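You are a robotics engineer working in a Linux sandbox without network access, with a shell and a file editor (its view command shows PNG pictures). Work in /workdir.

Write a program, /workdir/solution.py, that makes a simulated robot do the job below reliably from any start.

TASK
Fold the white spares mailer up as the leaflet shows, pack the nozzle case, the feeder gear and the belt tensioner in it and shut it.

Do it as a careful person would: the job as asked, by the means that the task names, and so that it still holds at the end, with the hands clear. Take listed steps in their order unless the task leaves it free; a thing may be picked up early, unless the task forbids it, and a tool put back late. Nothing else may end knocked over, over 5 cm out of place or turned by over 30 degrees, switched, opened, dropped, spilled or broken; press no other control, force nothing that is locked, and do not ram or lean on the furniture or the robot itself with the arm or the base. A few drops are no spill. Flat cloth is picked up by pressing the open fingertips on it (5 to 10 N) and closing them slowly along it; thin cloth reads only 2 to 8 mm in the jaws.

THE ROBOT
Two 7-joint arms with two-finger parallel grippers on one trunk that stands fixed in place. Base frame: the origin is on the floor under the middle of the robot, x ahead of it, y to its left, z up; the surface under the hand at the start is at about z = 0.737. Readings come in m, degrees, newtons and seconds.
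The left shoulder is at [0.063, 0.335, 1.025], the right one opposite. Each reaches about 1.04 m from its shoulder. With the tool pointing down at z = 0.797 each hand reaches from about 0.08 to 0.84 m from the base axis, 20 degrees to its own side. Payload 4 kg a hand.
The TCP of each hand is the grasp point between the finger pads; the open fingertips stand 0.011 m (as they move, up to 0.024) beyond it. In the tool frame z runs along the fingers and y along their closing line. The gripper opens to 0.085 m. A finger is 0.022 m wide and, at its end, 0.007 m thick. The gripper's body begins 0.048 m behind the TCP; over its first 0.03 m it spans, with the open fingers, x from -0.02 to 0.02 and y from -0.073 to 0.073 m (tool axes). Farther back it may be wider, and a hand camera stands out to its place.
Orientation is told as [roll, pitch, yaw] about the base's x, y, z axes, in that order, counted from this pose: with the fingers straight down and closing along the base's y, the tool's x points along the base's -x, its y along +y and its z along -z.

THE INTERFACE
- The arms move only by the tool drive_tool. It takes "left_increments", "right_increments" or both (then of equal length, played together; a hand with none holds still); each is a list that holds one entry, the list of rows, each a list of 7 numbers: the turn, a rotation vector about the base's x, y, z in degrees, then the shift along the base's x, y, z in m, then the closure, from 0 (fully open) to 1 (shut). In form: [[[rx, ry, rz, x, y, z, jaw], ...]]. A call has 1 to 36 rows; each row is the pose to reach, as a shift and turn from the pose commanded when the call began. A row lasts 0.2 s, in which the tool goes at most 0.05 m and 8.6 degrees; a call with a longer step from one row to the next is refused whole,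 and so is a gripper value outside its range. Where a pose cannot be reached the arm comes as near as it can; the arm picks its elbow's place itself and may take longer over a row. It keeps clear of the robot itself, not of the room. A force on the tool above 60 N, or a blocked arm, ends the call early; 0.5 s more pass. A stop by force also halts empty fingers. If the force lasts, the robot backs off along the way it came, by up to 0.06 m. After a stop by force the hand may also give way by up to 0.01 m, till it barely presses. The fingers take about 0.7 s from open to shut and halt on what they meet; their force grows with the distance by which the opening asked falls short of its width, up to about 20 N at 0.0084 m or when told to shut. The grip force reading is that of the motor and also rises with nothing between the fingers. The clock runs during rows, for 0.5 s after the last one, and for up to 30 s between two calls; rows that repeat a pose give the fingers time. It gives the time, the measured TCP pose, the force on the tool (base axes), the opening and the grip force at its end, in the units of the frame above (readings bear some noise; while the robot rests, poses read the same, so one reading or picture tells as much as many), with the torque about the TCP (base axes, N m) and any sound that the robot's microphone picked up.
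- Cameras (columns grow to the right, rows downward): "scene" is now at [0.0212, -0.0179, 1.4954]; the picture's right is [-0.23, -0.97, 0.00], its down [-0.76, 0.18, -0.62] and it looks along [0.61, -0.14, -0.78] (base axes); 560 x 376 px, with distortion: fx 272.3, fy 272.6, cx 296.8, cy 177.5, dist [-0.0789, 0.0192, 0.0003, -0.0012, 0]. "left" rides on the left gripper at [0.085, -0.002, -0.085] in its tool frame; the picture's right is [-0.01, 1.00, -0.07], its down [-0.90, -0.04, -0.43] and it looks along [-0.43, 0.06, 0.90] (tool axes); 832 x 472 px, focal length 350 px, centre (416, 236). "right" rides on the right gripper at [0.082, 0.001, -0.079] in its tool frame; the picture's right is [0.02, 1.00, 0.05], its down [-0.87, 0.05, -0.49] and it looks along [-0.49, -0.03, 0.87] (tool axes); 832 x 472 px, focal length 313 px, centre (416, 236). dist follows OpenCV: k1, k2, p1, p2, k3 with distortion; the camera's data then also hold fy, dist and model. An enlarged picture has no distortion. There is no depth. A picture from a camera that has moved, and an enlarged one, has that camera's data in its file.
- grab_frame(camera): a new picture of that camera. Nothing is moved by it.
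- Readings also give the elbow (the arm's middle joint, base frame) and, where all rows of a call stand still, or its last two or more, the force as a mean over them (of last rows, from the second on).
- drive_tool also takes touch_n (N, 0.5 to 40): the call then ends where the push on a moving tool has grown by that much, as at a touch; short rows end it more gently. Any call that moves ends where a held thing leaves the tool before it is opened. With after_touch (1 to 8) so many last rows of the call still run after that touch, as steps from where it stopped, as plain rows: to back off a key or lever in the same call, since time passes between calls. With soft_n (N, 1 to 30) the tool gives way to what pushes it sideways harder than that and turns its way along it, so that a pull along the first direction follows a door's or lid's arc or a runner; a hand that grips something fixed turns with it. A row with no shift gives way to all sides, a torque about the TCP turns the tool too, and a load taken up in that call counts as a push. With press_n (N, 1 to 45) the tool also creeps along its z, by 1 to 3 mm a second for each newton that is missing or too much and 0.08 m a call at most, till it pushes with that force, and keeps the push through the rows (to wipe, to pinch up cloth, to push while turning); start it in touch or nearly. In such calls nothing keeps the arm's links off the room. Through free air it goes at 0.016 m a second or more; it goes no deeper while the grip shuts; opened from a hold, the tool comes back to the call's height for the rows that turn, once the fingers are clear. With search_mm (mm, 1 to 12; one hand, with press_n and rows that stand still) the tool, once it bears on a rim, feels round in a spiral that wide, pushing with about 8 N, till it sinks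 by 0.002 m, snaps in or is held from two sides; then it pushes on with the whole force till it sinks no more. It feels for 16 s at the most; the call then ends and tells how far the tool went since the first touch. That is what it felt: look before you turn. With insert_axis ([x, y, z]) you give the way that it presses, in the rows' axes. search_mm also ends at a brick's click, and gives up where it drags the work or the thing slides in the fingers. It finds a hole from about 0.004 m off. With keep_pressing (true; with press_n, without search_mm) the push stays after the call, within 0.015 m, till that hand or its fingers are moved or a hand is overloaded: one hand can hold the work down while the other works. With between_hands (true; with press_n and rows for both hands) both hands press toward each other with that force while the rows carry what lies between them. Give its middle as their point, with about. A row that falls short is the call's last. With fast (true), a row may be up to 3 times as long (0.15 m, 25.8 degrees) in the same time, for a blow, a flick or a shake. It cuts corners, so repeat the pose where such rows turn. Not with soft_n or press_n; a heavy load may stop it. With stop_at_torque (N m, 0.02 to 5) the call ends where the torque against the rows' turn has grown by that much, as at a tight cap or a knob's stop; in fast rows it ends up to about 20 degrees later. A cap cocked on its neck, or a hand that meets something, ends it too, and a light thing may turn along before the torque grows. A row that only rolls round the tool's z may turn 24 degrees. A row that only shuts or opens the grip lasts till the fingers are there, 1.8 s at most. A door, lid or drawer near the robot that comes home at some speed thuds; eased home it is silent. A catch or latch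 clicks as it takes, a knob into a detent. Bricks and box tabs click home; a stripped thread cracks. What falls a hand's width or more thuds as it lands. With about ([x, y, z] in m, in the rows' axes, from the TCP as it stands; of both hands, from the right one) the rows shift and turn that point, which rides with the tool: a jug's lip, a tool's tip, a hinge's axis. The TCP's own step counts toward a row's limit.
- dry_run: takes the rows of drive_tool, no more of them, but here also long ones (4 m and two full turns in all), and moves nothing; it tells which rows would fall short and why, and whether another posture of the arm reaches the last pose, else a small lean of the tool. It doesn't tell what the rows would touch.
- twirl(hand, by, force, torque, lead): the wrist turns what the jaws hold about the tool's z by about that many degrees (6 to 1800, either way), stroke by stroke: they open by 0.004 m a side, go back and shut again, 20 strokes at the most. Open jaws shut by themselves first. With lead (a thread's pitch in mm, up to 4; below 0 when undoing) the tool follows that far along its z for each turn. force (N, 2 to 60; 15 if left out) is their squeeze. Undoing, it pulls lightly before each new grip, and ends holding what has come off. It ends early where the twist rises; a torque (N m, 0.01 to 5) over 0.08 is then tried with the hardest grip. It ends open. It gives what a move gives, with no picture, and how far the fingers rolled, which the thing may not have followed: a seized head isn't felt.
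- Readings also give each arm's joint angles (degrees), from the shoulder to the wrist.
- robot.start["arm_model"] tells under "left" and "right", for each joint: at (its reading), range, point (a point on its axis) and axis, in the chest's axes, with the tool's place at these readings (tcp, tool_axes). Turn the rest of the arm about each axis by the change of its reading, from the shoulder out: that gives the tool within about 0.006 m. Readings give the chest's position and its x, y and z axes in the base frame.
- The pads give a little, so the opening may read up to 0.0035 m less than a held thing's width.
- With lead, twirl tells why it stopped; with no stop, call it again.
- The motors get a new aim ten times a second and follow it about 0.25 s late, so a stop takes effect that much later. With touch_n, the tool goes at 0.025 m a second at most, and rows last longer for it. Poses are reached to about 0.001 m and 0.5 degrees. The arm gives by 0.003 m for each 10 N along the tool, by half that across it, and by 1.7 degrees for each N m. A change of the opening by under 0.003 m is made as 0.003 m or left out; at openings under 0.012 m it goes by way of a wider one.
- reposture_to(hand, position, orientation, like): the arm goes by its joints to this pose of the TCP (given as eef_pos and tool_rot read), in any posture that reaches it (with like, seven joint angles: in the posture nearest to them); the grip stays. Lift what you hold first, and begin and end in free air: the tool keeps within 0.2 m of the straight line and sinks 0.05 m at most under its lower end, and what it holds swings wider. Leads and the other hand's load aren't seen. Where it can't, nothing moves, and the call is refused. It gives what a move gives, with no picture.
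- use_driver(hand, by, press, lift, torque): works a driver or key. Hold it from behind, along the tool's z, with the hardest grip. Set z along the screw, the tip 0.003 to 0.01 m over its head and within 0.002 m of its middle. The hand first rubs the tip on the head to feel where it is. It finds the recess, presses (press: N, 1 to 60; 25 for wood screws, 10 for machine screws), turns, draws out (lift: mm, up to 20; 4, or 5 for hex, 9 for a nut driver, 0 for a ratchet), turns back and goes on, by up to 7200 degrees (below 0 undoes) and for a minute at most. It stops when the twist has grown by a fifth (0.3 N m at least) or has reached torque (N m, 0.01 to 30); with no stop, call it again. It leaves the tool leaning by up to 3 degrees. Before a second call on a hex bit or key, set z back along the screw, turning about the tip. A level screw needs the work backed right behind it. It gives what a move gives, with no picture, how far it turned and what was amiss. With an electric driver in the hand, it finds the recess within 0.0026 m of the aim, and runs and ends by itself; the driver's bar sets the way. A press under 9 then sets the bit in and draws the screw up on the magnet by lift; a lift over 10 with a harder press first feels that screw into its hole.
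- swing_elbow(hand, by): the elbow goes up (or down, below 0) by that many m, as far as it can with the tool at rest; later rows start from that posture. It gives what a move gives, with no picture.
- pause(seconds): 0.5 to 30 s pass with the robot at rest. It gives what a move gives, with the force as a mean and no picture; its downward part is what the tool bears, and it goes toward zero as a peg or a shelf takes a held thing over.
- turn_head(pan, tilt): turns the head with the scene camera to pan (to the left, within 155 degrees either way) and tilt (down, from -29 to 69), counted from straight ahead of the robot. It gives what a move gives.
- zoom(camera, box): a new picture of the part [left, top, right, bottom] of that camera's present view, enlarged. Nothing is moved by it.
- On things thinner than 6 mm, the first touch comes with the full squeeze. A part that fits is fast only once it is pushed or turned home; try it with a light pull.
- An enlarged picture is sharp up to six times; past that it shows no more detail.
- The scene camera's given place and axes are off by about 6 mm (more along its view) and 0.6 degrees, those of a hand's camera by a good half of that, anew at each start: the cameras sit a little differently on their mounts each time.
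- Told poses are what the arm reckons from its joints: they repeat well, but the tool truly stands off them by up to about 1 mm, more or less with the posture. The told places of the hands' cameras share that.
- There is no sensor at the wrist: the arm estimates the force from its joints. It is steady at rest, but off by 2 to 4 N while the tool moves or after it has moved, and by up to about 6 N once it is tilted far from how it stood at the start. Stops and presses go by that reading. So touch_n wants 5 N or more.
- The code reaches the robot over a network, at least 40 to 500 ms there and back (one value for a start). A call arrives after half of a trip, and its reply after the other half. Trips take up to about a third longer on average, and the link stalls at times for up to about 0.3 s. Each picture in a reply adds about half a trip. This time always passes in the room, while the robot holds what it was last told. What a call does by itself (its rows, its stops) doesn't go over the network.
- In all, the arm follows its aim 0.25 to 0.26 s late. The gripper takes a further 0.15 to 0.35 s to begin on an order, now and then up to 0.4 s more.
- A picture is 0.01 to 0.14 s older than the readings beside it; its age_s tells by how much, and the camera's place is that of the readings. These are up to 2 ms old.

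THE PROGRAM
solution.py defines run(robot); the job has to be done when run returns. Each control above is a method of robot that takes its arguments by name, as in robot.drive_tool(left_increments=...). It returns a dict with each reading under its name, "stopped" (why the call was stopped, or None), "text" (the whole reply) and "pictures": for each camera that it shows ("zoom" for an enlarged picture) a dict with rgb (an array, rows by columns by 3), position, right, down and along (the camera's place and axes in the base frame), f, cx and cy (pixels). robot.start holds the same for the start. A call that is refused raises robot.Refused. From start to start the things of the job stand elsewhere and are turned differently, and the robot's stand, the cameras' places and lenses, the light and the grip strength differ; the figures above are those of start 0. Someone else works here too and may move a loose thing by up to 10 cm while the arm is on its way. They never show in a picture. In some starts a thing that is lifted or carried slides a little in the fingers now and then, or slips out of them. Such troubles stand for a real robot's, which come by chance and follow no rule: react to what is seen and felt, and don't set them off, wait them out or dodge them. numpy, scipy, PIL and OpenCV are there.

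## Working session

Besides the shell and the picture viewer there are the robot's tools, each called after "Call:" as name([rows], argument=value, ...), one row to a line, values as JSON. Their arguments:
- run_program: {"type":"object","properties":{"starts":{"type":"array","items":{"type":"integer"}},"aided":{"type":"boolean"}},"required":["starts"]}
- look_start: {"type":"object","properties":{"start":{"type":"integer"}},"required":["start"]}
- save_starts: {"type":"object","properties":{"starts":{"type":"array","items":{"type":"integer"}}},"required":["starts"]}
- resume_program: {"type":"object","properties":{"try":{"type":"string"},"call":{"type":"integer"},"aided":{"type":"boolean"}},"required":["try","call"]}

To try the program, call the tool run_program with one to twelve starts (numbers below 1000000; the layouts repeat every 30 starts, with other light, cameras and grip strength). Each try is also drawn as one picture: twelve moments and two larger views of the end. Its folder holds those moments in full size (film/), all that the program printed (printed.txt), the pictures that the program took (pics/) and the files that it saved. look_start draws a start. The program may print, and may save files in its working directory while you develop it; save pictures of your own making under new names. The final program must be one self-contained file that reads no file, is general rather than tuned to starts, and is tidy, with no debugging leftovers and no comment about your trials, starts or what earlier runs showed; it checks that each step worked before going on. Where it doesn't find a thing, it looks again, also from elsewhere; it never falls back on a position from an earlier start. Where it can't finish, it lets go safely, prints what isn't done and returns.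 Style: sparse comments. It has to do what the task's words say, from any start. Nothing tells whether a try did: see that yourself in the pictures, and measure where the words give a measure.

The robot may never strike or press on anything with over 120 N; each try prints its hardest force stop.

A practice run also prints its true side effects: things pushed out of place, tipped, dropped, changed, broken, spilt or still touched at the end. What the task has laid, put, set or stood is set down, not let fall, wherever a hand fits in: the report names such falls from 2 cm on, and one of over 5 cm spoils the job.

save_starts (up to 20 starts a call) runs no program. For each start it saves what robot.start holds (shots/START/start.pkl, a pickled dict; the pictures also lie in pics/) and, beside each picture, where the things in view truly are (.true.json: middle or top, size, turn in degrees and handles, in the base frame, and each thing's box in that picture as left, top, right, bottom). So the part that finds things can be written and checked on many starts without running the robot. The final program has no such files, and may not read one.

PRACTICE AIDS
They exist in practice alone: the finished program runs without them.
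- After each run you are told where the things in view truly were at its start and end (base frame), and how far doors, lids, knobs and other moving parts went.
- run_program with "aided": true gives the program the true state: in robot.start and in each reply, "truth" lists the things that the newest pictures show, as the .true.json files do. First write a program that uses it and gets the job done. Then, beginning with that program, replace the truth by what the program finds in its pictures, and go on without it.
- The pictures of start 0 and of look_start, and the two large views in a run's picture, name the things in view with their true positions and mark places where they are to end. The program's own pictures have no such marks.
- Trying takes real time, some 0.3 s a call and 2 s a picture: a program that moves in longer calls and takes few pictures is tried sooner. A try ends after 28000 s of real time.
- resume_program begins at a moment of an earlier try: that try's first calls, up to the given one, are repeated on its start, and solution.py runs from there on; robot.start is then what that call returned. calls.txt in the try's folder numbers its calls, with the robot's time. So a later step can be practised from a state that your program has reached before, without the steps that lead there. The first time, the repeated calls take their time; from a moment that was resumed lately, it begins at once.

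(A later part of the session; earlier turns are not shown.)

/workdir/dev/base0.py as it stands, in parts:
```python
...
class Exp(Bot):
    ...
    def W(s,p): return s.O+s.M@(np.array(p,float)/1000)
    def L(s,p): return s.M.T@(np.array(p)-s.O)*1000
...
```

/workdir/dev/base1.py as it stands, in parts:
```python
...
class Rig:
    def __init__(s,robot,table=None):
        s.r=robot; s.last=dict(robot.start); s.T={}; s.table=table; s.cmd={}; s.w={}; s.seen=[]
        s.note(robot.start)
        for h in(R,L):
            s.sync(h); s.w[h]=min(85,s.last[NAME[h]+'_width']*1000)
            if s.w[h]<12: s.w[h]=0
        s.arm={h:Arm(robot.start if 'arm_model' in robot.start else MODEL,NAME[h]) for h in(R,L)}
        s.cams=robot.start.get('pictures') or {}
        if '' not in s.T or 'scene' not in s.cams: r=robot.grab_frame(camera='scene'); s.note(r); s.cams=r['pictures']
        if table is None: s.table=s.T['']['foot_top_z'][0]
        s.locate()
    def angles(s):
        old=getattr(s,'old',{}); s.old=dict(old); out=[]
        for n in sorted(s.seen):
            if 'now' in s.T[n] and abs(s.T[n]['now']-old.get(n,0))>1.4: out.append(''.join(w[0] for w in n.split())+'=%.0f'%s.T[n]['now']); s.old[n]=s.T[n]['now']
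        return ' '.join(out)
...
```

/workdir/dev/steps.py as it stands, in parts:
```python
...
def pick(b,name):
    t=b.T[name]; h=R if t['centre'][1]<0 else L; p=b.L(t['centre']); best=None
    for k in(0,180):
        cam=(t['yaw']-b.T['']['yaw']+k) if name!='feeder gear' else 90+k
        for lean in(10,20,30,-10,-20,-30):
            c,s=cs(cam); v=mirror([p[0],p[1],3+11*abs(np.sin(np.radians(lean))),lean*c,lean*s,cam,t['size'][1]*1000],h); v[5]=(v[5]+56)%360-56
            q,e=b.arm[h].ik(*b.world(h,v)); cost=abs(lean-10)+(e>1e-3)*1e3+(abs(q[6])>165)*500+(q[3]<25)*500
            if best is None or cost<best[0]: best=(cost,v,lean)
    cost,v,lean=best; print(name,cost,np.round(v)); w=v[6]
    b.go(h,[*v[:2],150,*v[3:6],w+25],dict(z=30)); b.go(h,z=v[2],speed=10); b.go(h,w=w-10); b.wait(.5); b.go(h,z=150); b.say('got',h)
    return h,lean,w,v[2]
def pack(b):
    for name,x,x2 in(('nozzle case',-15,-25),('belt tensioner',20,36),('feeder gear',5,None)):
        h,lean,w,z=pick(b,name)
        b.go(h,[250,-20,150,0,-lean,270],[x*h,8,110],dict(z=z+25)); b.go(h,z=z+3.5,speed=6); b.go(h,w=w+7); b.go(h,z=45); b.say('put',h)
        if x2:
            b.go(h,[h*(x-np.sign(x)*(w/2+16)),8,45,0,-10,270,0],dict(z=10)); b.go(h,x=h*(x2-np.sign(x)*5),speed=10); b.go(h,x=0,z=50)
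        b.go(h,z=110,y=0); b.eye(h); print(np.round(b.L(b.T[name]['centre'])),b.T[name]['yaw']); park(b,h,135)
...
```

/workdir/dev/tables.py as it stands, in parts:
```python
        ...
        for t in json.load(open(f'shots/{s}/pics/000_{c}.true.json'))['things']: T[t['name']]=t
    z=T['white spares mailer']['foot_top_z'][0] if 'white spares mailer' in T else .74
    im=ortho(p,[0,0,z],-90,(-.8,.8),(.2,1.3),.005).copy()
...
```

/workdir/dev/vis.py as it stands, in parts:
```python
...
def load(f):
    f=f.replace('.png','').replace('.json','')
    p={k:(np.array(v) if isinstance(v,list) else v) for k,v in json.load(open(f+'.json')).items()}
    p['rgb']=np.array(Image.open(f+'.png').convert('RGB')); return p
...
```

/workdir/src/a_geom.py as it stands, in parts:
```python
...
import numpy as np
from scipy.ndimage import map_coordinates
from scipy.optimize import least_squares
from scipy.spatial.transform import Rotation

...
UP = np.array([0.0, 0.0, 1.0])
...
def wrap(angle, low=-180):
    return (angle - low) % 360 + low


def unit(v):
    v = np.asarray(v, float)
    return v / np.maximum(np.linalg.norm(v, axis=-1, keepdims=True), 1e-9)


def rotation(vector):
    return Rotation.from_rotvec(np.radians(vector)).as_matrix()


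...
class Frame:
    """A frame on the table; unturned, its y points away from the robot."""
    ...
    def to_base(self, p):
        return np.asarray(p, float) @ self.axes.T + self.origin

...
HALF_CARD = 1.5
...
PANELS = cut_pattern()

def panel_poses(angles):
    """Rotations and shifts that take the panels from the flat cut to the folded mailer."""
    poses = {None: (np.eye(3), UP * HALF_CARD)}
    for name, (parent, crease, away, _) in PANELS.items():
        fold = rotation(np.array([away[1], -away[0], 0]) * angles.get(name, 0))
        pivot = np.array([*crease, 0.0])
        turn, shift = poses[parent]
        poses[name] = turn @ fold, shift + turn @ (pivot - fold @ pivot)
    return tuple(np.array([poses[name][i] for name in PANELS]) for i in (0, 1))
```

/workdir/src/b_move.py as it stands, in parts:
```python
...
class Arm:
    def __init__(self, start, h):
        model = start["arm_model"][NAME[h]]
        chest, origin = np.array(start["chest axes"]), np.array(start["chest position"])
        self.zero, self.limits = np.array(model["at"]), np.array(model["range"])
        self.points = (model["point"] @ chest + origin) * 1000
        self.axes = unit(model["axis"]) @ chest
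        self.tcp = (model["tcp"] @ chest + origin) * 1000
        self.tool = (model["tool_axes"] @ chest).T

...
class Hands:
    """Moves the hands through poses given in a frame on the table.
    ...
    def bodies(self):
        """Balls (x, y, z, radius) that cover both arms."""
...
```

View /workdir/dev/m.png

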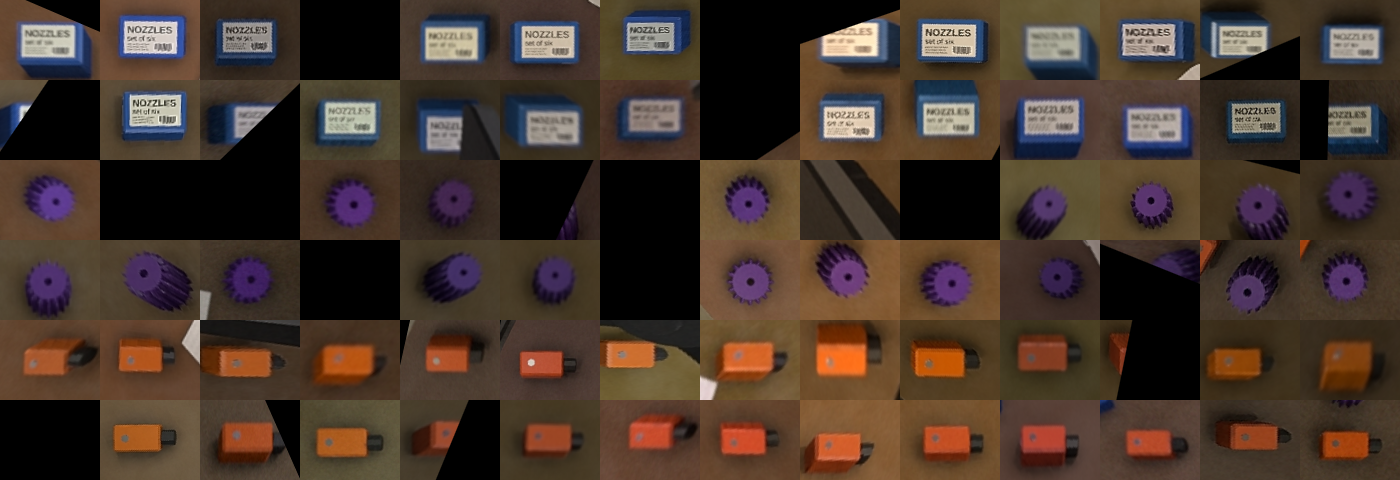

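View /workdir/dev/m2.png

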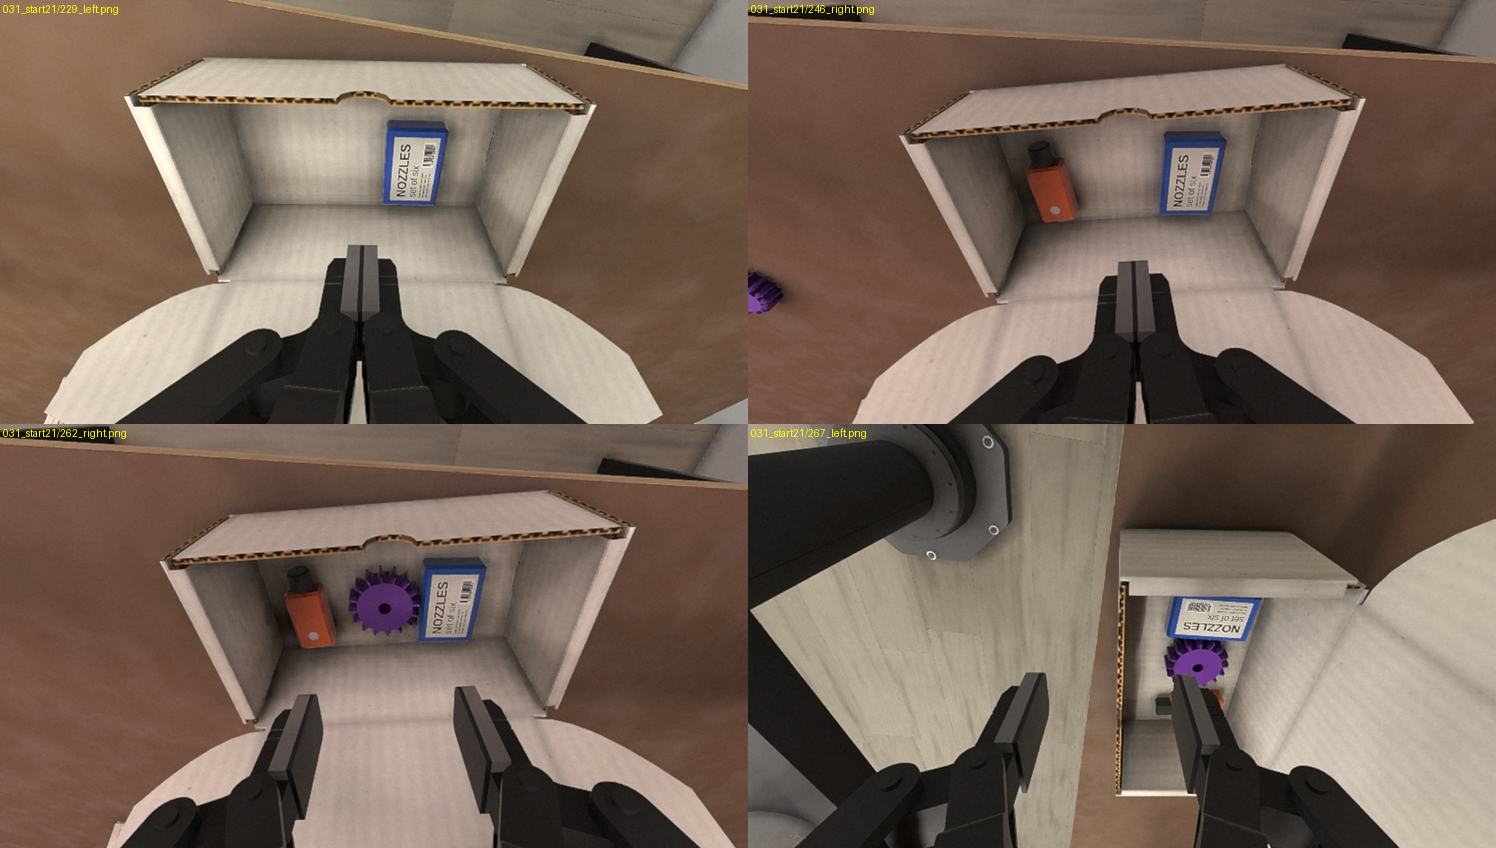

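```bash
cd /workdir && python3 - <<'E'
import re
s=open('src/a_geom.py').read()
s=s.replace("from scipy.ndimage import map_coordinates\nfrom scipy.optimize import least_squares\n","")
i=s.index('def panel_poses')
s=s[:i]+'''def panel_poses(angles):
    """Rotations and shifts that take the panels from the flat cut to the folded mailer."""
    poses = {None: (np.eye(3), UP * HALF_CARD)}
    folds = rotation([np.array([y, -x, 0]) * angles[name] for name, (_, _, (x, y), _) in PANELS.items()])
    for fold, (name, (parent, crease, _, _)) in zip(folds, PANELS.items()):
        pivot = np.array([*crease, 0.0])
        turn, shift = poses[parent]
        poses[name] = turn @ fold, shift + turn @ (pivot - fold @ pivot)
    return tuple(np.array([poses[name][i] for name in PANELS]) for i in (0, 1))


def panel_solids():
    """The planes that bound each panel (normal, offset, whether cut), and points along its edges."""
    outlines = [np.array(panel[3], np.float32) for panel in PANELS.values()]
    planes, marks = np.zeros((len(PANELS), 10, 5)), []
    planes[:], planes[:, -1] = (0, 0, 1, HALF_CARD, 0), (0, 0, -1, HALF_CARD, 0)
    for i, outline in enumerate(outlines):
        for j, (a, b) in enumerate(zip(outline, np.roll(outline, -1, 0))):
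            along, count = unit(b - a), int(np.linalg.norm(b - a) / 8)
            out = np.array([along[1], -along[0]])
            cut = all(cv2.pointPolygonTest(other, (a + b + out) / 2, False) < 0 for other in outlines)
            planes[i, j] = *out, 0, out @ a, cut
            marks += [(i, *(a + (b - a) * (k + 0.5) / count), z, *along, 0)
                      for k in range(count) for z in (-HALF_CARD, HALF_CARD)]
    marks = np.array(marks)
    return planes, marks[:, 0].astype(int), marks[:, 1:4], marks[:, 4:]


PLANES, MARK_PANEL, MARKS, MARK_ALONG = panel_solids()


class Shape:
    """The mailer in the base frame, for a state that holds its place and its creases' angles."""

    def __init__(self, state):
        frame = Frame(*(state[key] for key in ("x", "y", "z", "turn")))
        turns, shifts = panel_poses(state)
        self.turns, self.shifts = frame.axes @ turns, frame.to_base(shifts)
        self.marks = np.einsum("nij,nj->ni", self.turns[MARK_PANEL], MARKS) + self.shifts[MARK_PANEL]
        self.along = np.einsum("nij,nj->ni", self.turns[MARK_PANEL], MARK_ALONG)

    def looks_white(self, eye, points):
        """Whether the rays from the eye through the points first meet a face of the card."""
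        rays = (points - eye).reshape(-1, 3).T.astype(np.float32)
        nearest, white = np.full(rays.shape[1], np.inf), np.zeros(rays.shape[1], bool)
        for planes, turn, shift in zip(PLANES, self.turns, self.shifts):
            normals = (planes[:, :3] @ turn.T).astype(np.float32)
            slope = normals @ rays + 1e-9
            depth = (planes[:, 3] - normals @ (eye - shift)).astype(np.float32)[:, None] / slope
            entries = np.where(slope < 0, depth, 0)
            entry = entries.max(0)
            met = (entry < np.where(slope > 0, depth, np.inf).min(0)) & (entry < nearest)
            nearest[met], white[met] = entry[met], planes[entries[:, met].argmax(0), 4] == 0
        return white.reshape(points.shape[:-1])
'''
open('src/a_geom.py','w').write(s)
E
cat > src/c_see.py <<'E'


# ---------------------------------------------------------------- seeing

CAMERAS = ("scene", "left", "right")
SPARES = ("nozzle case", "belt tensioner", "feeder gear")
SPARE_HEIGHT = 16


def grid(frame, half_x, half_y, pitch, z=0):
    xs, ys = (np.arange(-(half // pitch), half // pitch + 1) * pitch for half in (half_x, half_y))
    return frame.to_base(np.stack(np.broadcast_arrays(xs, ys[:, None], z), -1))


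class View:
    """A picture with its camera, whose told place is corrected by the figures in a state."""

    def __init__(self, camera, picture, bodies, state):
        self.camera, self.bodies, self.state = camera, bodies, state
        self.rgb = cv2.GaussianBlur(np.asarray(picture["rgb"], np.float32), (0, 0), 0.7)
        self.whiteness = self.rgb.min(axis=2)
        self.told_eye = np.array(picture["position"]) * 1000
        self.told_axes = np.array([picture[key] for key in ("right", "down", "along")])
        self.focal = np.array([picture["f"], picture.get("fy") or picture["f"]])
        self.centre = np.array([picture["cx"], picture["cy"]]) - 0.5
        self.distortion = np.zeros(5) if picture.get("dist") is None else picture["dist"]

    def mount(self, state=None):
        fix = np.array([(state or self.state)[self.camera, i] for i in range(6)])
        return self.told_eye + fix[:3] @ self.told_axes, rotation(fix[3:]) @ self.told_axes

    def in_camera(self, points, state=None):
        eye, axes = self.mount(state)
        return (points - eye) @ axes.T

    def pixels(self, points):
        x, y, z = np.moveaxis(self.in_camera(points), -1, 0)
        x, y = np.clip([x, y] / np.maximum(z, 1e-3), -1.6, 1.6)
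        (k1, k2, p1, p2, k3), r = self.distortion, x * x + y * y
        gain = 1 + r * (k1 + r * (k2 + r * k3)) + 2 * (p1 * y + p2 * x)
        return np.stack([x * gain + p2 * r, y * gain + p1 * r], -1) * self.focal + self.centre

    def read(self, image, points):
        return cv2.remap(image, self.pixels(points).astype(np.float32), None, cv2.INTER_LINEAR,
                         borderMode=cv2.BORDER_REPLICATE)

    def shows(self, points):
        """Whether the points lie in the picture and clear of the arms."""
        pixels, eye = self.pixels(points), self.mount()[0]
        inside = ((pixels > 3) & (pixels < np.array(self.whiteness.shape[::-1]) - 4)).all(-1)
        middles = self.bodies[:, :3] - eye
        tangents = (middles ** 2).sum(1) - self.bodies[:, 3] ** 2
        hidden = unit(points - eye) @ middles[tangents > 0].T > np.sqrt(tangents[tangents > 0])
        return inside & ~hidden.any(-1)

    def edges(self, shape, reach):
        """The marks at which white should meet dark, whether it does within reach, and where."""
        eye = self.mount()[0]
        index = np.flatnonzero(self.shows(shape.marks))
        across = unit(np.cross(shape.along[index], shape.marks[index] - eye))
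        probes = shape.marks[index] + np.multiply.outer([-1.4, -0.3, 0.3, 1.4], across)
        sense = np.array([1, 1, -1, -1]) @ shape.looks_white(eye, probes) / 2
        clear = abs(sense) == 1
        index, across = index[clear], (across * sense[:, None])[clear]
        if not len(index):
            return index, np.zeros(0, bool), np.zeros((0, 3))
        steps = np.linspace(-1, 1, 33)
        line = shape.marks[index] + np.multiply.outer(steps * reach, across)
        pixel = across * np.linalg.norm(shape.marks[index] - eye, axis=1)[:, None] / self.focal[0]
        light, dark = self.read(self.whiteness, line - pixel), self.read(self.whiteness, line + pixel)
        best = ((light - dark) * (1 - 0.1 * reach / 4 * steps ** 2)[:, None]).argmax(0), np.arange(len(index))
        found = (light[best] > 1.2 * dark[best] + 4) & (abs(steps[best[0]]) < 1)
        return index, found, line[best]


def fit(state, views, spreads, reaches):
    """Adjusts the figures named in spreads so that the model's edges lie on those in the views."""
    keys, spread = list(spreads), np.array(list(spreads.values()), float)
    before = np.array([state[key] for key in keys], float)
    values = before.copy()
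    for reach in reaches:
        shape, sightings = Shape(state), []
        for view in views:
            (index, found, seen), (eye, axes) = view.edges(shape, reach), view.mount()
            planes = unit(np.cross(shape.along[index], seen - eye)) @ axes.T
            sightings.append((view, index[found], planes[found]))

        def misses(trial):
            trial = {**state, **dict(zip(keys, trial))}
            marks = Shape(trial).marks
            return np.concatenate([(view.in_camera(marks[index], trial) * planes).sum(1)
                                   for view, index, planes in sightings])

        miss = misses(values)
        slopes = np.array([misses(values + nudge) - miss for nudge in np.eye(len(keys)) * 0.01]).T / 0.01
        step = np.zeros(len(keys))
        for scale in reach * np.array([1, 0.5, 0.3, 0.2, 0.2, 0.2]):
            weighted = slopes.T / (1 + ((miss + slopes @ step) / scale) ** 2) ** 2 / (reach / 2) ** 2
            step = np.linalg.solve(weighted @ slopes + np.diag(spread ** -2),
                                   (before - values) / spread ** 2 - weighted @ miss)
        values += step
        state.update(zip(keys, values))


def agreement(state, views, reach=2, panels=PANELS):
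    """How many marks of these panels are found in the views, and how many are missed."""
    shape, counted = Shape(state), np.array([name in panels for name in PANELS])[MARK_PANEL]
    found = np.concatenate([found[counted[index]] for index, found, _ in (v.edges(shape, reach) for v in views)])
    return found.sum(), (~found).sum()


def search(state, view, turns, radius):
    """Sets the mailer's place in the state to that at which its outline matches the view best."""
    pitch, half, eye = 6, 420, view.mount()[0]
    around = Frame(state["x"], state["y"], state["z"])
    area = grid(around, radius + half, radius + half, pitch)
    plan, shown = view.read(view.whiteness, area), view.shows(area)
    near = shown & (np.linalg.norm(area - around.origin, axis=-1) < 350)
    dark, light = np.percentile(plan[near], [20, 92])
    plan = ((np.clip((plan - dark) / (light - dark + 1), 0, 1) - 0.4) * shown).astype(np.float32)
    best = -np.inf
    for turn in turns:
        white = Shape({**state, "turn": turn}).looks_white(eye, grid(around, half, half, pitch)).astype(np.float32)
        scores = cv2.matchTemplate(plan, 2 * white - cv2.dilate(white, np.ones((13, 13))), cv2.TM_CCORR)
        _, score, _, (column, row) = cv2.minMaxLoc(scores)
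        if score > best:
            best, place = score, (*area[row + half // pitch, column + half // pitch, :2], turn)
    state["x"], state["y"], state["turn"] = place


def find_table_edge(view, mailer):
    """A frame on the table's near edge: the first long straight line on this side of the mailer."""
    lines = []
    for turn in np.arange(-24, 24.1, 0.5):
        area = grid(Frame(mailer[0] - 200, mailer[1], mailer[2], turn), 400, 200, 2)[:, ::4]
        plan, shown = np.log(view.read(view.rgb, area) + 8), view.shows(area[::4]).repeat(4, 0)[:len(area)]
        shown = shown[2:] & shown[:-2]
        change = np.clip(plan[2:] - plan[:-2], -0.15, 0.15) * shown[..., None]
        strength = np.linalg.norm(change.sum(1), axis=1) / np.maximum(shown.sum(1), 40)
        peaks = np.flatnonzero((strength[1:-1] >= strength[2:]) & (strength[1:-1] > strength[:-2])) + 1
        lines += [(strength[row], row, *area[row + 1, area.shape[1] // 2], turn) for row in peaks]
    lines = np.array(lines)
    lines = lines[lines[:, 0] > 0.55 * lines[:, 0].max()]
    lines = lines[lines[:, 1] > lines[:, 1].max() - 3]
    return Frame(*lines[lines[:, 0].argmax(), 2:])
E
cat > dev/off.py <<'E'
import json,pickle,sys,time,os,glob
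from PIL import Image
for f in('a_geom','b_move','c_see'): exec(open(f'/workdir/src/{f}.py').read())
np.set_printoptions(suppress=True,linewidth=200,precision=2)
def state0(): return {'x':620,'y':0,'z':737,'turn':0,**{n:0 for n in PANELS},**{(c,i):0 for c in CAMERAS for i in range(6)}}
class Rb: pass
def shot(s):
    r=Rb(); r.start=pickle.load(open(f'/workdir/shots/{s}/start.pkl','rb')); H=Hands(r,Frame(500,0,737)); st=state0(); T={}
    for c in CAMERAS:
        for t in json.load(open(f'/workdir/shots/{s}/pics/000_{c}.true.json'))['things']: T[t['name'].replace('white spares mailer','').strip()]=t
    return st,{c:View(c,r.start['pictures'][c],H.bodies(),st) for c in CAMERAS},T
def overlay(v,st,reach=2,k=1):
    im=cv2.resize(v.rgb.astype(np.uint8),None,fx=k,fy=k); sh=Shape(st); i,f,seen=v.edges(sh,reach)
    for p,ok in zip(v.pixels(sh.marks[i]),f): cv2.circle(im,tuple(int(round(x*16)) for x in (p+.5)*k-.5),20,(0,255,0) if ok else(255,0,0),-1,cv2.LINE_AA,4)
    return im
def sheet(ims,cols,out='/workdir/dev/m.png'):
    h=max(i.shape[0] for i in ims); w=max(i.shape[1] for i in ims); W=np.zeros((h*-(-len(ims)//cols),w*cols,3),np.uint8)
    for k,i in enumerate(ims): W[k//cols*h:k//cols*h+i.shape[0],k%cols*w:k%cols*w+i.shape[1]]=i
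    Image.fromarray(W).save(out)
E
cat > /tmp/t1.py <<'E'
exec(open('/workdir/dev/off.py').read())
E=json.load(open('/workdir/dev/edges.json')); ims=[]
for s in range(30):
    st,V,T=shot(s); t=time.time(); v=V['scene']; st['z']=T['']['foot_top_z'][0]*1000
    search(st,v,np.arange(-180,180,6),300); t1=time.time()
    fit(st,[v],dict(x=20,y=20,turn=5),(16,8,4)); t2=time.time(); m=T['']
    e=find_table_edge(v,[st['x'],st['y'],st['z']]); x0=e.origin[0]+np.tan(np.radians(e.turn))*e.origin[1]
    print(s,'%.0f %.0f %.1f'%(st['x']-m['centre'][0]*1000,st['y']-m['centre'][1]*1000,wrap(st['turn']-90-m['yaw'])),agreement(st,[v],4),'edge %.0f %.1f'%(x0-E[str(s)][0]*1000,e.turn-E[str(s)][1]),'t %.1f %.1f %.1f'%(t1-t,t2-t1,time.time()-t2))
E
python3 /tmp/t1.py
```

```text
0 1 -1 0.3 (np.int64(104), np.int64(87)) edge -15 -18.5 t 0.7 0.0 0.3
1 5 8 0.1 (np.int64(207), np.int64(46)) edge 1 -4.5 t 0.7 0.0 0.3
2 2 -2 -0.0 (np.int64(211), np.int64(28)) edge -2 -27.0 t 0.7 0.0 0.3
3 -11 -6 -1.0 (np.int64(181), np.int64(54)) edge 7 28.0 t 0.7 0.0 0.3
4 -15 -1 0.4 (np.int64(118), np.int64(51)) edge 9 -6.5 t 0.7 0.0 0.3
5 -4 1 -0.2 (np.int64(185), np.int64(58)) edge -0 14.5 t 0.7 0.0 0.3
6 -6 5 -0.5 (np.int64(180), np.int64(76)) edge -1 -26.5 t 0.7 0.0 0.3
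7 9 7 0.4 (np.int64(216), np.int64(40)) edge -0 -13.5 t 0.7 0.0 0.3
8 10 4 -0.5 (np.int64(146), np.int64(120)) edge 3 16.0 t 0.7 0.0 0.3
9 -2 4 0.5 (np.int64(188), np.int64(68)) edge 7 16.5 t 0.7 0.0 0.3
10 11 -7 -0.1 (np.int64(128), np.int64(125)) edge 0 -25.5 t 0.7 0.0 0.3
11 -6 -4 -0.6 (np.int64(143), np.int64(114)) edge -11 19.0 t 0.7 0.0 0.3
12 -16 -7 -0.1 (np.int64(203), np.int64(58)) edge 0 5.5 t 0.7 0.0 0.3
13 3 8 -0.1 (np.int64(192), np.int64(69)) edge 7 3.0 t 0.7 0.0 0.3
14 -4 6 0.4 (np.int64(157), np.int64(48)) edge 3 -18.0 t 0.7 0.0 0.3
15 3 3 -0.5 (np.int64(202), np.int64(51)) edge 7 29.0 t 0.7 0.0 0.4
16 9 -1 0.8 (np.int64(188), np.int64(87)) edge 4 21.5 t 0.7 0.0 0.3
17 -6 6 -0.6 (np.int64(192), np.int64(63)) edge -3 -16.5 t 0.7 0.0 0.3
18 -8 -0 -0.5 (np.int64(150), np.int64(44)) edge -14 -18.0 t 0.7 0.0 0.3
19 -9 -11 0.7 (np.int64(188), np.int64(64)) edge 6 17.5 t 0.7 0.0 0.3
20 -2 -2 0.5 (np.int64(191), np.int64(80)) edge -5 -14.5 t 0.7 0.0 0.3
21 -9 12 0.9 (np.int64(189), np.int64(56)) edge 0 -12.5 t 0.7 0.0 0.3
22 -6 9 0.3 (np.int64(168), np.int64(96)) edge -7 6.0 t 0.7 0.0 0.3
23 11 9 -0.2 (np.int64(128), np.int64(136)) edge -3 -9.0 t 0.7 0.0 0.3
24 -4 -3 0.9 (np.int64(196), np.int64(61)) edge 0 2.0 t 0.7 0.0 0.3
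25 7 7 -0.1 (np.int64(188), np.int64(88)) edge -1 6.0 t 0.6 0.0 0.4
26 8 -9 0.2 (np.int64(188), np.int64(59)) edge 149 -12.5 t 0.6 0.0 0.3
27 -10 -7 0.6 (np.int64(129), np.int64(69)) edge 7 -24.5 t 0.6 0.0 0.3
28 0 0 0.0 (np.int64(208), np.int64(58)) edge 1 25.5 t 0.6 0.0 0.3
29 -13 5 -0.0 (np.int64(129), np.int64(46)) edge -1 -13.5 t 0.6 0.0 0.3
```

```bash
cd /workdir && python3 - <<'E'
s=open('src/c_see.py').read()
i=s.index('def find_table_edge')
s=s[:i]+'''def find_table_edge(state, views):
    """A frame on the table's near edge: the line at table height on which the views agree."""
    area, shape = grid(Frame(state["x"] - 180, state["y"], state["z"]), 400, 300, 2)[:, ::4], Shape(state)
    turns, across = np.arange(-25, 25, 0.25), state["y"] - area[0, :, 1]
    strength = np.zeros((len(turns), len(area)))
    for view in views:
        free = (view.shows(area) & ~shape.looks_white(view.mount()[0], area)).astype(np.uint8)
        change = np.gradient(np.log(view.read(view.rgb, area) + 8), axis=0).clip(-0.08, 0.08)
        change *= cv2.erode(free, np.ones((9, 3)))[..., None]
        for i, turn in enumerate(turns):
            rows = np.arange(len(area))[:, None] + across * np.tan(np.radians(turn)) / 2
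            line = np.stack(np.broadcast_arrays(np.arange(len(across)), rows), -1).astype(np.float32)
            strength[i] += np.linalg.norm(cv2.remap(change, line, None, cv2.INTER_LINEAR).sum(1), axis=1)
    i, row = np.unravel_index(strength.argmax(), strength.shape)
    return Frame(*area[row, len(across) // 2], turns[i])
'''
open('src/c_see.py','w').write(s)
E
cat > /tmp/t2.py <<'E'
exec(open('/workdir/dev/off.py').read())
im=np.full((700,1400,3),255,np.uint8)
def P(c,k): return int(350+700*k+170*(c[0]-c[1])),int(400-170*(c[2]-c[1]))
for k in(0,1):
  for a in np.arange(-2,2.1,.25):
    cv2.line(im,P([a,0,-2],k),P([a,0,2],k),(200,200,200) if a%1 else(120,120,120)); cv2.line(im,P([-2,0,a],k),P([2,0,a],k),(200,200,200) if a%1 else(120,120,120))
for s in range(30):
    st,V,T=shot(s); m=T['']
    for c,v in V.items():
        st.update(x=m['centre'][0]*1000,y=m['centre'][1]*1000,z=m['foot_top_z'][0]*1000,turn=m['yaw']+90); o=np.array([st['x'],st['y'],0])
        fit(st,[v],dict(x=20,y=20,turn=5),(16,8,4)); o=np.array([st['x'],st['y'],0])-o
        F=Frame(st['x'],st['y'],st['z'],st['turn']); a=grid(F,70,100,5); ok=v.shows(a)
        if ok.sum()<30: continue
        white=np.median(v.read(v.rgb,a)[ok],0); f=lambda x:np.log(x/white+.04); k=c!='scene'
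        for n,col,off in(('nozzle case',(0,0,255),None),('feeder gear',(160,0,200),10),('belt tensioner',(255,100,0),0)):
            t=T[n]; a=grid(Frame(*(np.array([*t['centre'][:2],t['foot_top_z'][1]])*1000+o),t['yaw']+90),50,40,2)
            if not v.shows(a).all(): continue
            g=f(v.read(v.rgb,a)).reshape(-1,3); tab=np.median(g,0); d=g-tab; d-=d.mean(1,keepdims=True); d=np.linalg.norm(d,axis=1)
            cv2.circle(im,P(np.median(g[np.argsort(-d)[:160]],0),k),3,col,-1); cv2.circle(im,P(tab,k),3,(90,60,0),-1)
Image.fromarray(im).save('dev/m.png')
E
python3 /tmp/t2.py
```

```text
(no output)
```

View /workdir/dev/m.png

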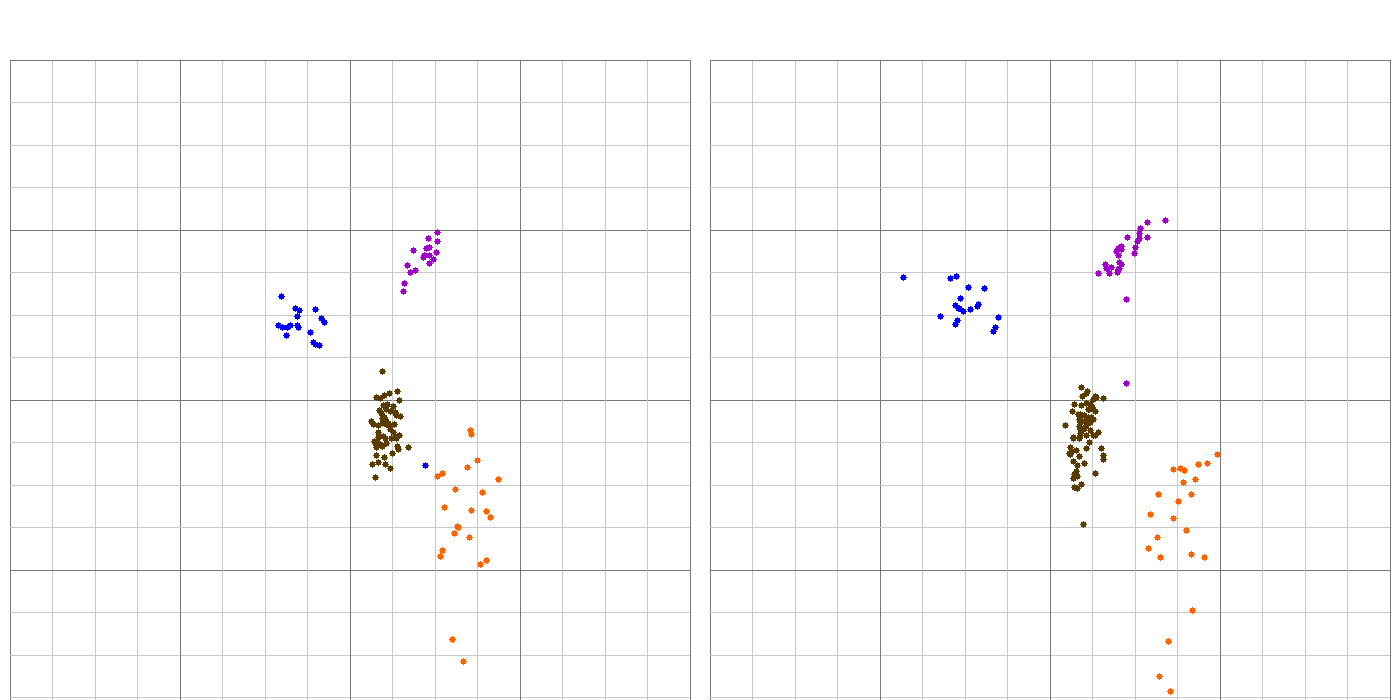

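```bash
cd /workdir && cat > /tmp/t3.py <<'E'
exec(open('/workdir/dev/off.py').read())
E=json.load(open('/workdir/dev/edges.json')); L=[]
for s in range(30):
    st,V,T=shot(s); m=T['']; L.append((m['centre'][1],s))
    if s==0: print(list(T))
L.sort(); ims=[]
for y,s in L[:5]+L[-5:]+[(0,3),(0,15)]:
    st,V,T=shot(s); v=V['scene']; z=T['']['foot_top_z'][0]*1000
    im=v.read(v.rgb,grid(Frame(750,0,z),800,450,3.2))[::-1].astype(np.uint8).copy()
    for yy in(-450,-350,0,350,450): cv2.line(im,(int(250+yy/3.2),0),(int(250+yy/3.2),300),(0,255,0))
    cv2.putText(im,str(s),(5,20),0,.7,(255,255,0),2); ims.append(im)
sheet(ims,3)
print(pickle.load(open('/workdir/shots/0/start.pkl','rb'))['arm_model']['right']['range'])
E
python3 /tmp/t3.py
```

```text
['', 'nozzle case', 'inside', 'feeder gear', 'belt tensioner', 'left front ear', 'right inner wall', 'front wall', 'right wall top', 'right back ear', 'left outer wall', 'left wall top', 'right outer wall', 'right lid wing', 'left inner wall', 'right front ear']
[[-175.0, 175.0], [-126.0, 126.0], [-175.0, 175.0], [2.0, 145.0], [-175.0, 175.0], [-117.0, 117.0], [-175.0, 175.0]]
```

View /workdir/dev/m.png

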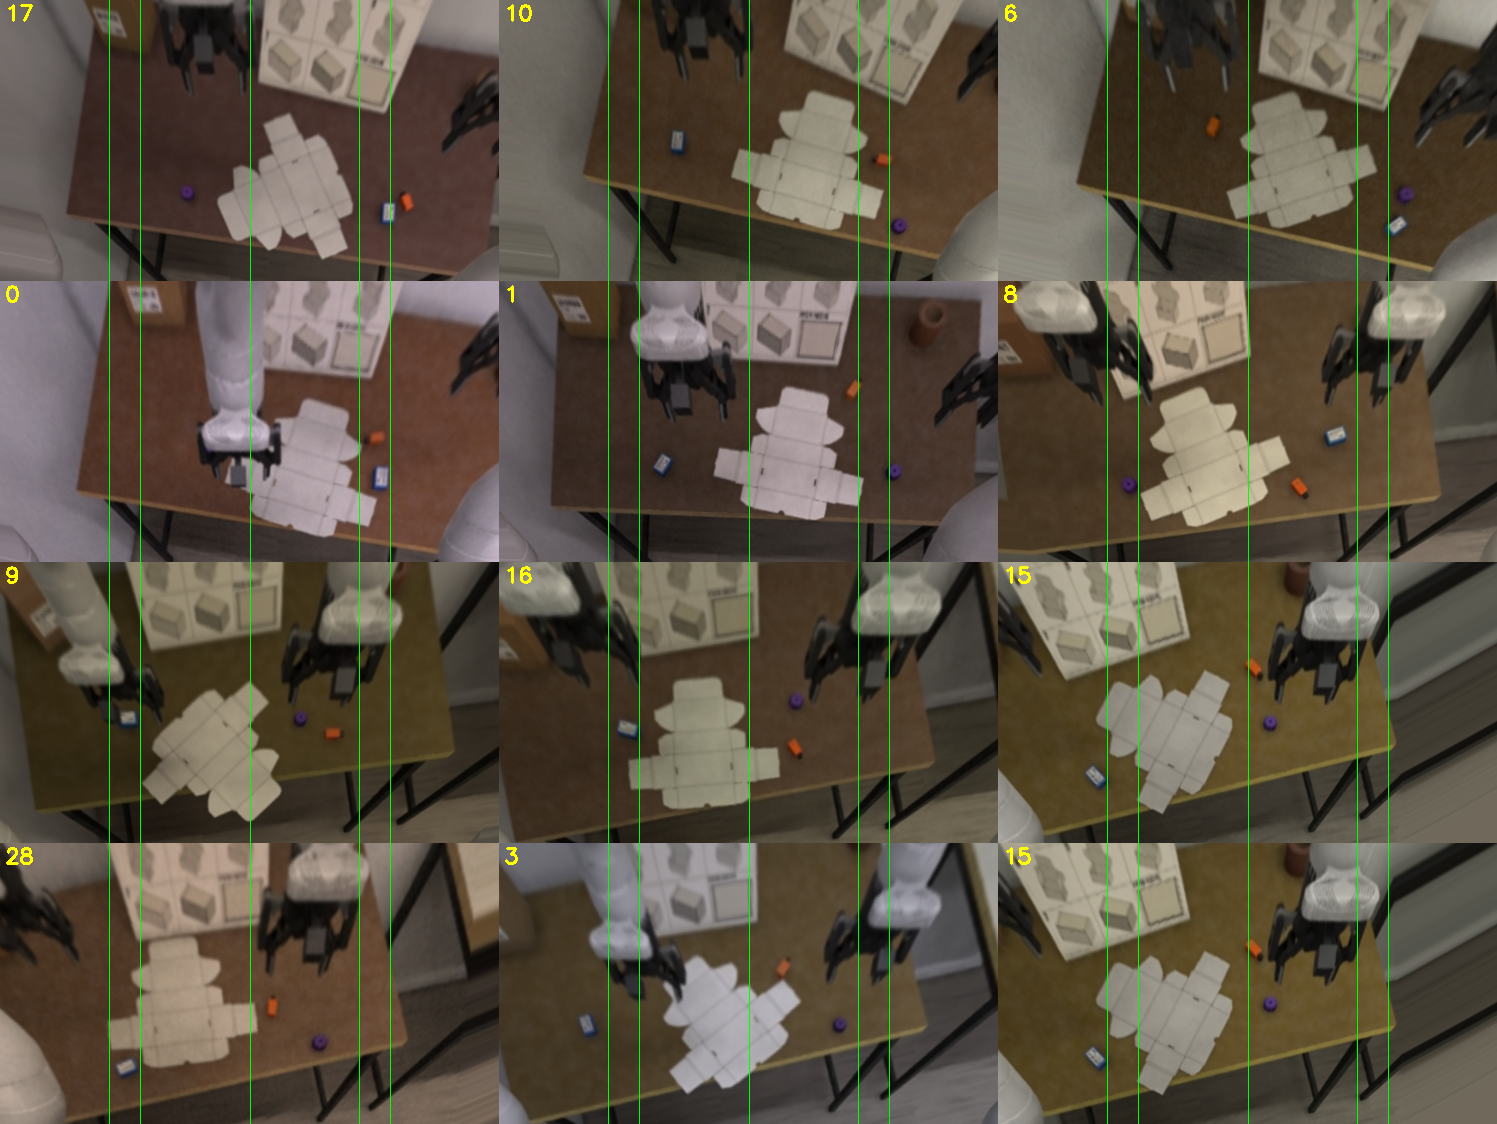

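```bash
cd /workdir && cat >> src/c_see.py <<'E'


def card_colour(state, view):
    area = grid(Frame(state["x"], state["y"], state["z"]), 280, 280, 8)
    return np.median(view.read(view.rgb, area)[view.shows(area) & Shape(state).looks_white(view.mount()[0], area)], 0)


class Spare(Frame):
    """Where a spare lies, with x along its length."""

    def __init__(self, middle, turn, length, width):
        super().__init__(*middle, turn)
        self.length, self.width = length, width


def find_spare(name, view, white, edge, level):
    """Looks for a spare by its colour, on a surface at that level over the table."""
    area = grid(Frame(*edge.to_base([0, 200, 0])[:2], level, edge.turn), 620, 220, 1, SPARE_HEIGHT)
    red, green, blue = np.moveaxis(view.rgb / white, -1, 0)
    tint = {"nozzle case": np.minimum(blue - red, 3 * (green - red)),
            "feeder gear": np.minimum(blue - green, 2 * (red - green)),
            "belt tensioner": 1.4 * red - 2 * np.maximum(green, blue)}[name]
    shown = cv2.resize(view.shows(area[::4, ::4]).astype(np.uint8), area.shape[1::-1])
    tint = view.read(tint, area) * shown
    spots = cv2.blur(tint, (9, 9))
    while spots.max() > 0.07:
        row, column = np.unravel_index(spots.argmax(), spots.shape)
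        mask = cv2.morphologyEx((tint > 0.35 * spots.max()).astype(np.uint8), cv2.MORPH_CLOSE, np.ones((7, 7)))
        labels = cv2.connectedComponents(mask)[1]
        spots[max(row - 25, 0):row + 25, max(column - 25, 0):column + 25] = 0
        top, eye = cv2.convexHull(area[labels == labels[row, column], :2].astype(np.float32)), view.mount()[0]
        foot = eye[:2] + (top - eye[:2]) * (eye[2] - level) / (eye[2] - level - SPARE_HEIGHT)
        size, outline = cv2.intersectConvexConvex(top, foot.astype(np.float32))
        if not 450 < size < 4000:
            continue
        middle, sides, angle = cv2.minAreaRect(outline)
        spare = Spare([*middle, level], angle + (90 if sides[0] > sides[1] else 0), max(sides), min(sides))
        if name == "belt tensioner":  # its black knob stands out at one end
            ends = spare.to_base([[[s * (spare.length / 2 + d), 0, 14] for d in (5, 8, 11)] for s in (-1, 1)])
            toward = (-7, 7)[view.read(red, ends).sum(1).argmin()]
            spare = Spare(spare.to_base([toward, 0, 0]), spare.turn, spare.length + 14, spare.width)
        return spare
    return None
E
cat > /tmp/t4.py <<'E'
exec(open('/workdir/dev/off.py').read())
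E=json.load(open('/workdir/dev/edges.json')); ims=[]
for s in range(30):
    st,V,T=shot(s); m=T['']; st.update(x=m['centre'][0]*1000,y=m['centre'][1]*1000,z=m['foot_top_z'][0]*1000,turn=m['yaw']+90)
    fit(st,list(V.values()),{'turn':.3,**{(c,i):(6 if i<3 else .6)*(1 if c=='scene' else .6) for c in CAMERAS for i in range(6)}},(20,12,8,4,2))
    e=find_table_edge(st,V.values()); x0=e.origin[0]+np.tan(np.radians(e.turn))*e.origin[1]
    out='%2d edge %3.0f %4.1f'%(s,x0-E[str(s)][0]*1000,e.turn+E[str(s)][1]); t0=time.time()
    for n in SPARES:
        t=T[n]; p=np.array(t['centre'])*1000; out+=' ||'
        for c,v in V.items():
            w=card_colour(st,v)
            if np.isnan(w).any(): out+=' nw'; continue
            sp=find_spare(n,v,w,e,st['z']); vis=v.shows(p+np.array([[30,0,0],[-30,0,0],[0,30,0],[0,-30,0]])).all()
            if sp is None: out+=' MISS' if vis else ' -'
            else: out+=' %s%.0f/%.0f/%.0f/%.0f'%('' if vis else '~',np.linalg.norm((sp.origin-p)[:2]),wrap(2*(sp.turn-90-t['yaw']))/2*(n!='feeder gear'),sp.length-t['size'][0]*1000,sp.width-t['size'][1]*1000)
    print(out)
print(time.time()-t0)
E
python3 -W ignore /tmp/t4.py
```

```text
 0 edge -14 -0.8 || 11/27/-7/-14 1/-0/-7/-9 2/-1/-3/-2 || 1/-3/-1/7 ~2/-1/-2/-0 3/-1/2/-0 || - 2/0/-5/-7 -
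 1 edge  -5 -0.2 || 6/-3/-3/-7 3/-0/-2/-3 - || 0/-2/-0/0 - 2/2/0/-1 || 2/-0/-9/-9 - 3/0/-5/-6
 2 edge  -4  0.0 || 2/1/-1/-7 0/-1/-5/-5 2/-0/-2/0 || 4/0/1/-2 2/0/-2/-3 3/0/2/-0 || 4/-0/-8/-11 5/-0/-3/-10 -
 3 edge  17 -0.5 || 15/-38/-8/-14 4/-0/-6/-5 - || 2/1/-4/-3 - 1/-1/-3/-5 || 3/0/-11/-13 - 2/0/-6/-9
 4 edge  24 -2.2 || 3/0/-7/1 ~16/31/-4/-15 3/-0/-6/-0 || ~16/-4/-12/-5 - 2/0/-4/-4 || 3/0/-4/-8 - -
 5 edge   4 -0.5 || ~15/30/-6/-16 15/31/-2/-14 2/-1/-5/-1 || 4/-0/0/-2 3/-0/-0/-2 - || 4/0/-9/-14 3/-0/-12/-15 2/0/-6/-7
 6 edge   6 -0.2 || 10/-35/0/-7 ~4/-1/-5/-5 4/-1/-2/1 || 2/6/1/3 3/-0/-0/-0 ~24/-3/-20/-2 || 2/0/-6/-7 2/-0/-8/-8 4/-0/-2/-5
 7 edge  -7 -0.2 || - - 3/0/-2/-5 || 4/1/-11/-2 - 3/-0/-3/-0 || 1/0/-6/-11 2/0/-5/-8 1/-0/-6/-7
 8 edge  -6 -0.8 || 4/-9/-4/-7 ~22/48/-16/-15 2/-0/-4/-4 || 3/1/-5/-4 ~2/-0/-3/-6 3/0/-3/-0 || 2/0/-6/-7 3/0/-3/-5 -
 9 edge  10 -0.8 || ~26/78/-24/-23 - 3/4/-3/-6 || 2/1/-2/-4 - 2/-0/-1/-4 || 2/0/-7/-9 1/0/-6/-11 2/0/-6/-7
10 edge -10  0.2 || 16/-29/-4/-14 ~17/-31/2/-11 - || 1/-4/-1/-0 2/0/-6/-2 2/0/0/-1 || 2/-0/-9/-12 - 3/-0/-1/-2
11 edge  11 -1.2 || 4/-1/-10/-8 3/-1/-4/-5 3/0/-3/-6 || 1/-0/-0/-1 1/1/-3/-3 2/-0/3/-2 || 1/0/-10/-10 - 1/-0/-5/-9
12 edge  37  0.8 || ~27/-65/-32/-23 1/0/-4/-7 3/0/-5/-8 || 2/3/-6/-4 1/0/-1/-7 3/0/-4/-4 || 2/0/-7/-10 4/-0/-3/-6 -
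13 edge -264 -0.5 || 3/-4/1/-9 1/2/-1/-4 ~17/39/-8/-15 || 3/-1/-1/1 2/-1/-3/-2 3/-0/-1/-0 || MISS MISS MISS
14 edge  12  0.2 || - ~26/45/-21/-19 ~23/71/-24/-21 || 2/2/-1/-0 - 3/-0/-1/-2 || 2/0/-7/-11 2/0/-11/-11 3/-0/-4/-6
15 edge   4 -1.0 || 3/-1/-9/-2 3/-0/-0/-0 - || 3/1/-9/-5 ~11/5/-26/-6 - || 3/0/-9/-11 ~11/-0/-8/-25 4/0/-5/-9
16 edge  11  0.0 || 12/30/-3/-15 3/-0/-4/-4 2/-0/-6/-3 || 2/3/-4/-1 3/-0/-1/-7 2/0/-3/-2 || ~3/-0/-6/-9 ~1/-0/-9/-12 2/0/-5/-7
17 edge   1  0.5 || 11/30/-3/-14 ~8/-5/-4/-18 3/0/-4/-1 || 3/-2/1/-3 - 3/0/-1/-2 || 3/0/-6/-8 1/-0/-3/-5 2/-0/-6/-7
18 edge   6  0.5 || 2/-1/-12/-4 ~17/24/-8/-19 3/-0/-3/-1 || 2/-2/2/-0 2/-1/-1/-5 2/0/-2/-1 || - - -
19 edge  17 -1.8 || 3/0/-2/-11 - 3/1/-2/-5 || 2/-3/2/-3 ~3/0/-2/-3 3/-1/-3/-4 || - - 3/-0/-6/-6
20 edge  -0 -0.2 || ~7/-2/-4/-11 - 4/0/-1/-5 || 2/1/-1/-1 - 2/0/-1/-0 || ~8/0/-7/-7 4/-0/-3/-3 3/0/-4/-5
21 edge   9 -1.0 || - ~24/50/-18/-18 15/27/-2/-14 || 3/-1/-2/-4 - 2/0/-0/-0 || 3/0/-6/-11 - 2/-0/-5/-6
22 edge   2 -0.2 || 6/-5/-3/-8 4/-0/-2/-4 - || 5/-4/-2/4 - 3/-1/-0/-1 || 1/-0/-8/-14 2/-0/-9/-9 2/0/-5/-6
23 edge -10  0.5 || 1/-3/-6/-5 1/-1/-1/-4 2/0/-2/-2 || 5/3/2/4 ~4/-0/1/0 - || 2/-0/-3/-7 1/0/-8/-10 3/-0/-3/-3
24 edge   2 -0.5 || 4/4/-3/-13 - 2/-0/-2/-5 || 3/2/-0/-3 - 2/-0/0/-3 || 4/0/-5/-8 3/0/-3/-5 ~9/-0/-4/-21
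25 edge  -9  0.0 || 10/-32/1/-10 - 3/0/-2/-1 || 3/-1/-1/1 2/0/-1/-0 - || 3/0/-4/-11 ~4/0/-10/-19 ~4/-0/-7/-8
26 edge  -7 -0.8 || 17/-35/-3/-10 3/0/-6/-2 ~8/-1/-6/-16 || 2/-0/-0/-3 1/-0/-5/-5 2/-0/-1/-3 || 4/-0/-7/-9 2/0/-9/-10 3/-0/-3/-5
27 edge  19  0.0 || - ~16/6/-7/-26 - || 1/1/-3/-4 - 2/1/1/-0 || ~4/-0/-10/-12 3/-0/-8/-10 2/0/-5/-6
28 edge   4  0.2 || 3/-2/-4/-6 2/-0/-0/-0 2/1/-5/-6 || 7/3/1/2 - 4/0/-2/1 || 7/0/-9/-9 - 4/0/-6/-8
29 edge  13 -0.5 || - ~20/36/-11/-14 19/43/-11/-13 || 2/-1/-0/-3 2/-1/-5/-4 2/-0/1/-1 || ~0/0/-3/-13 ~4/-0/-7/-9 2/0/-3/-5
0.5167789459228516
```

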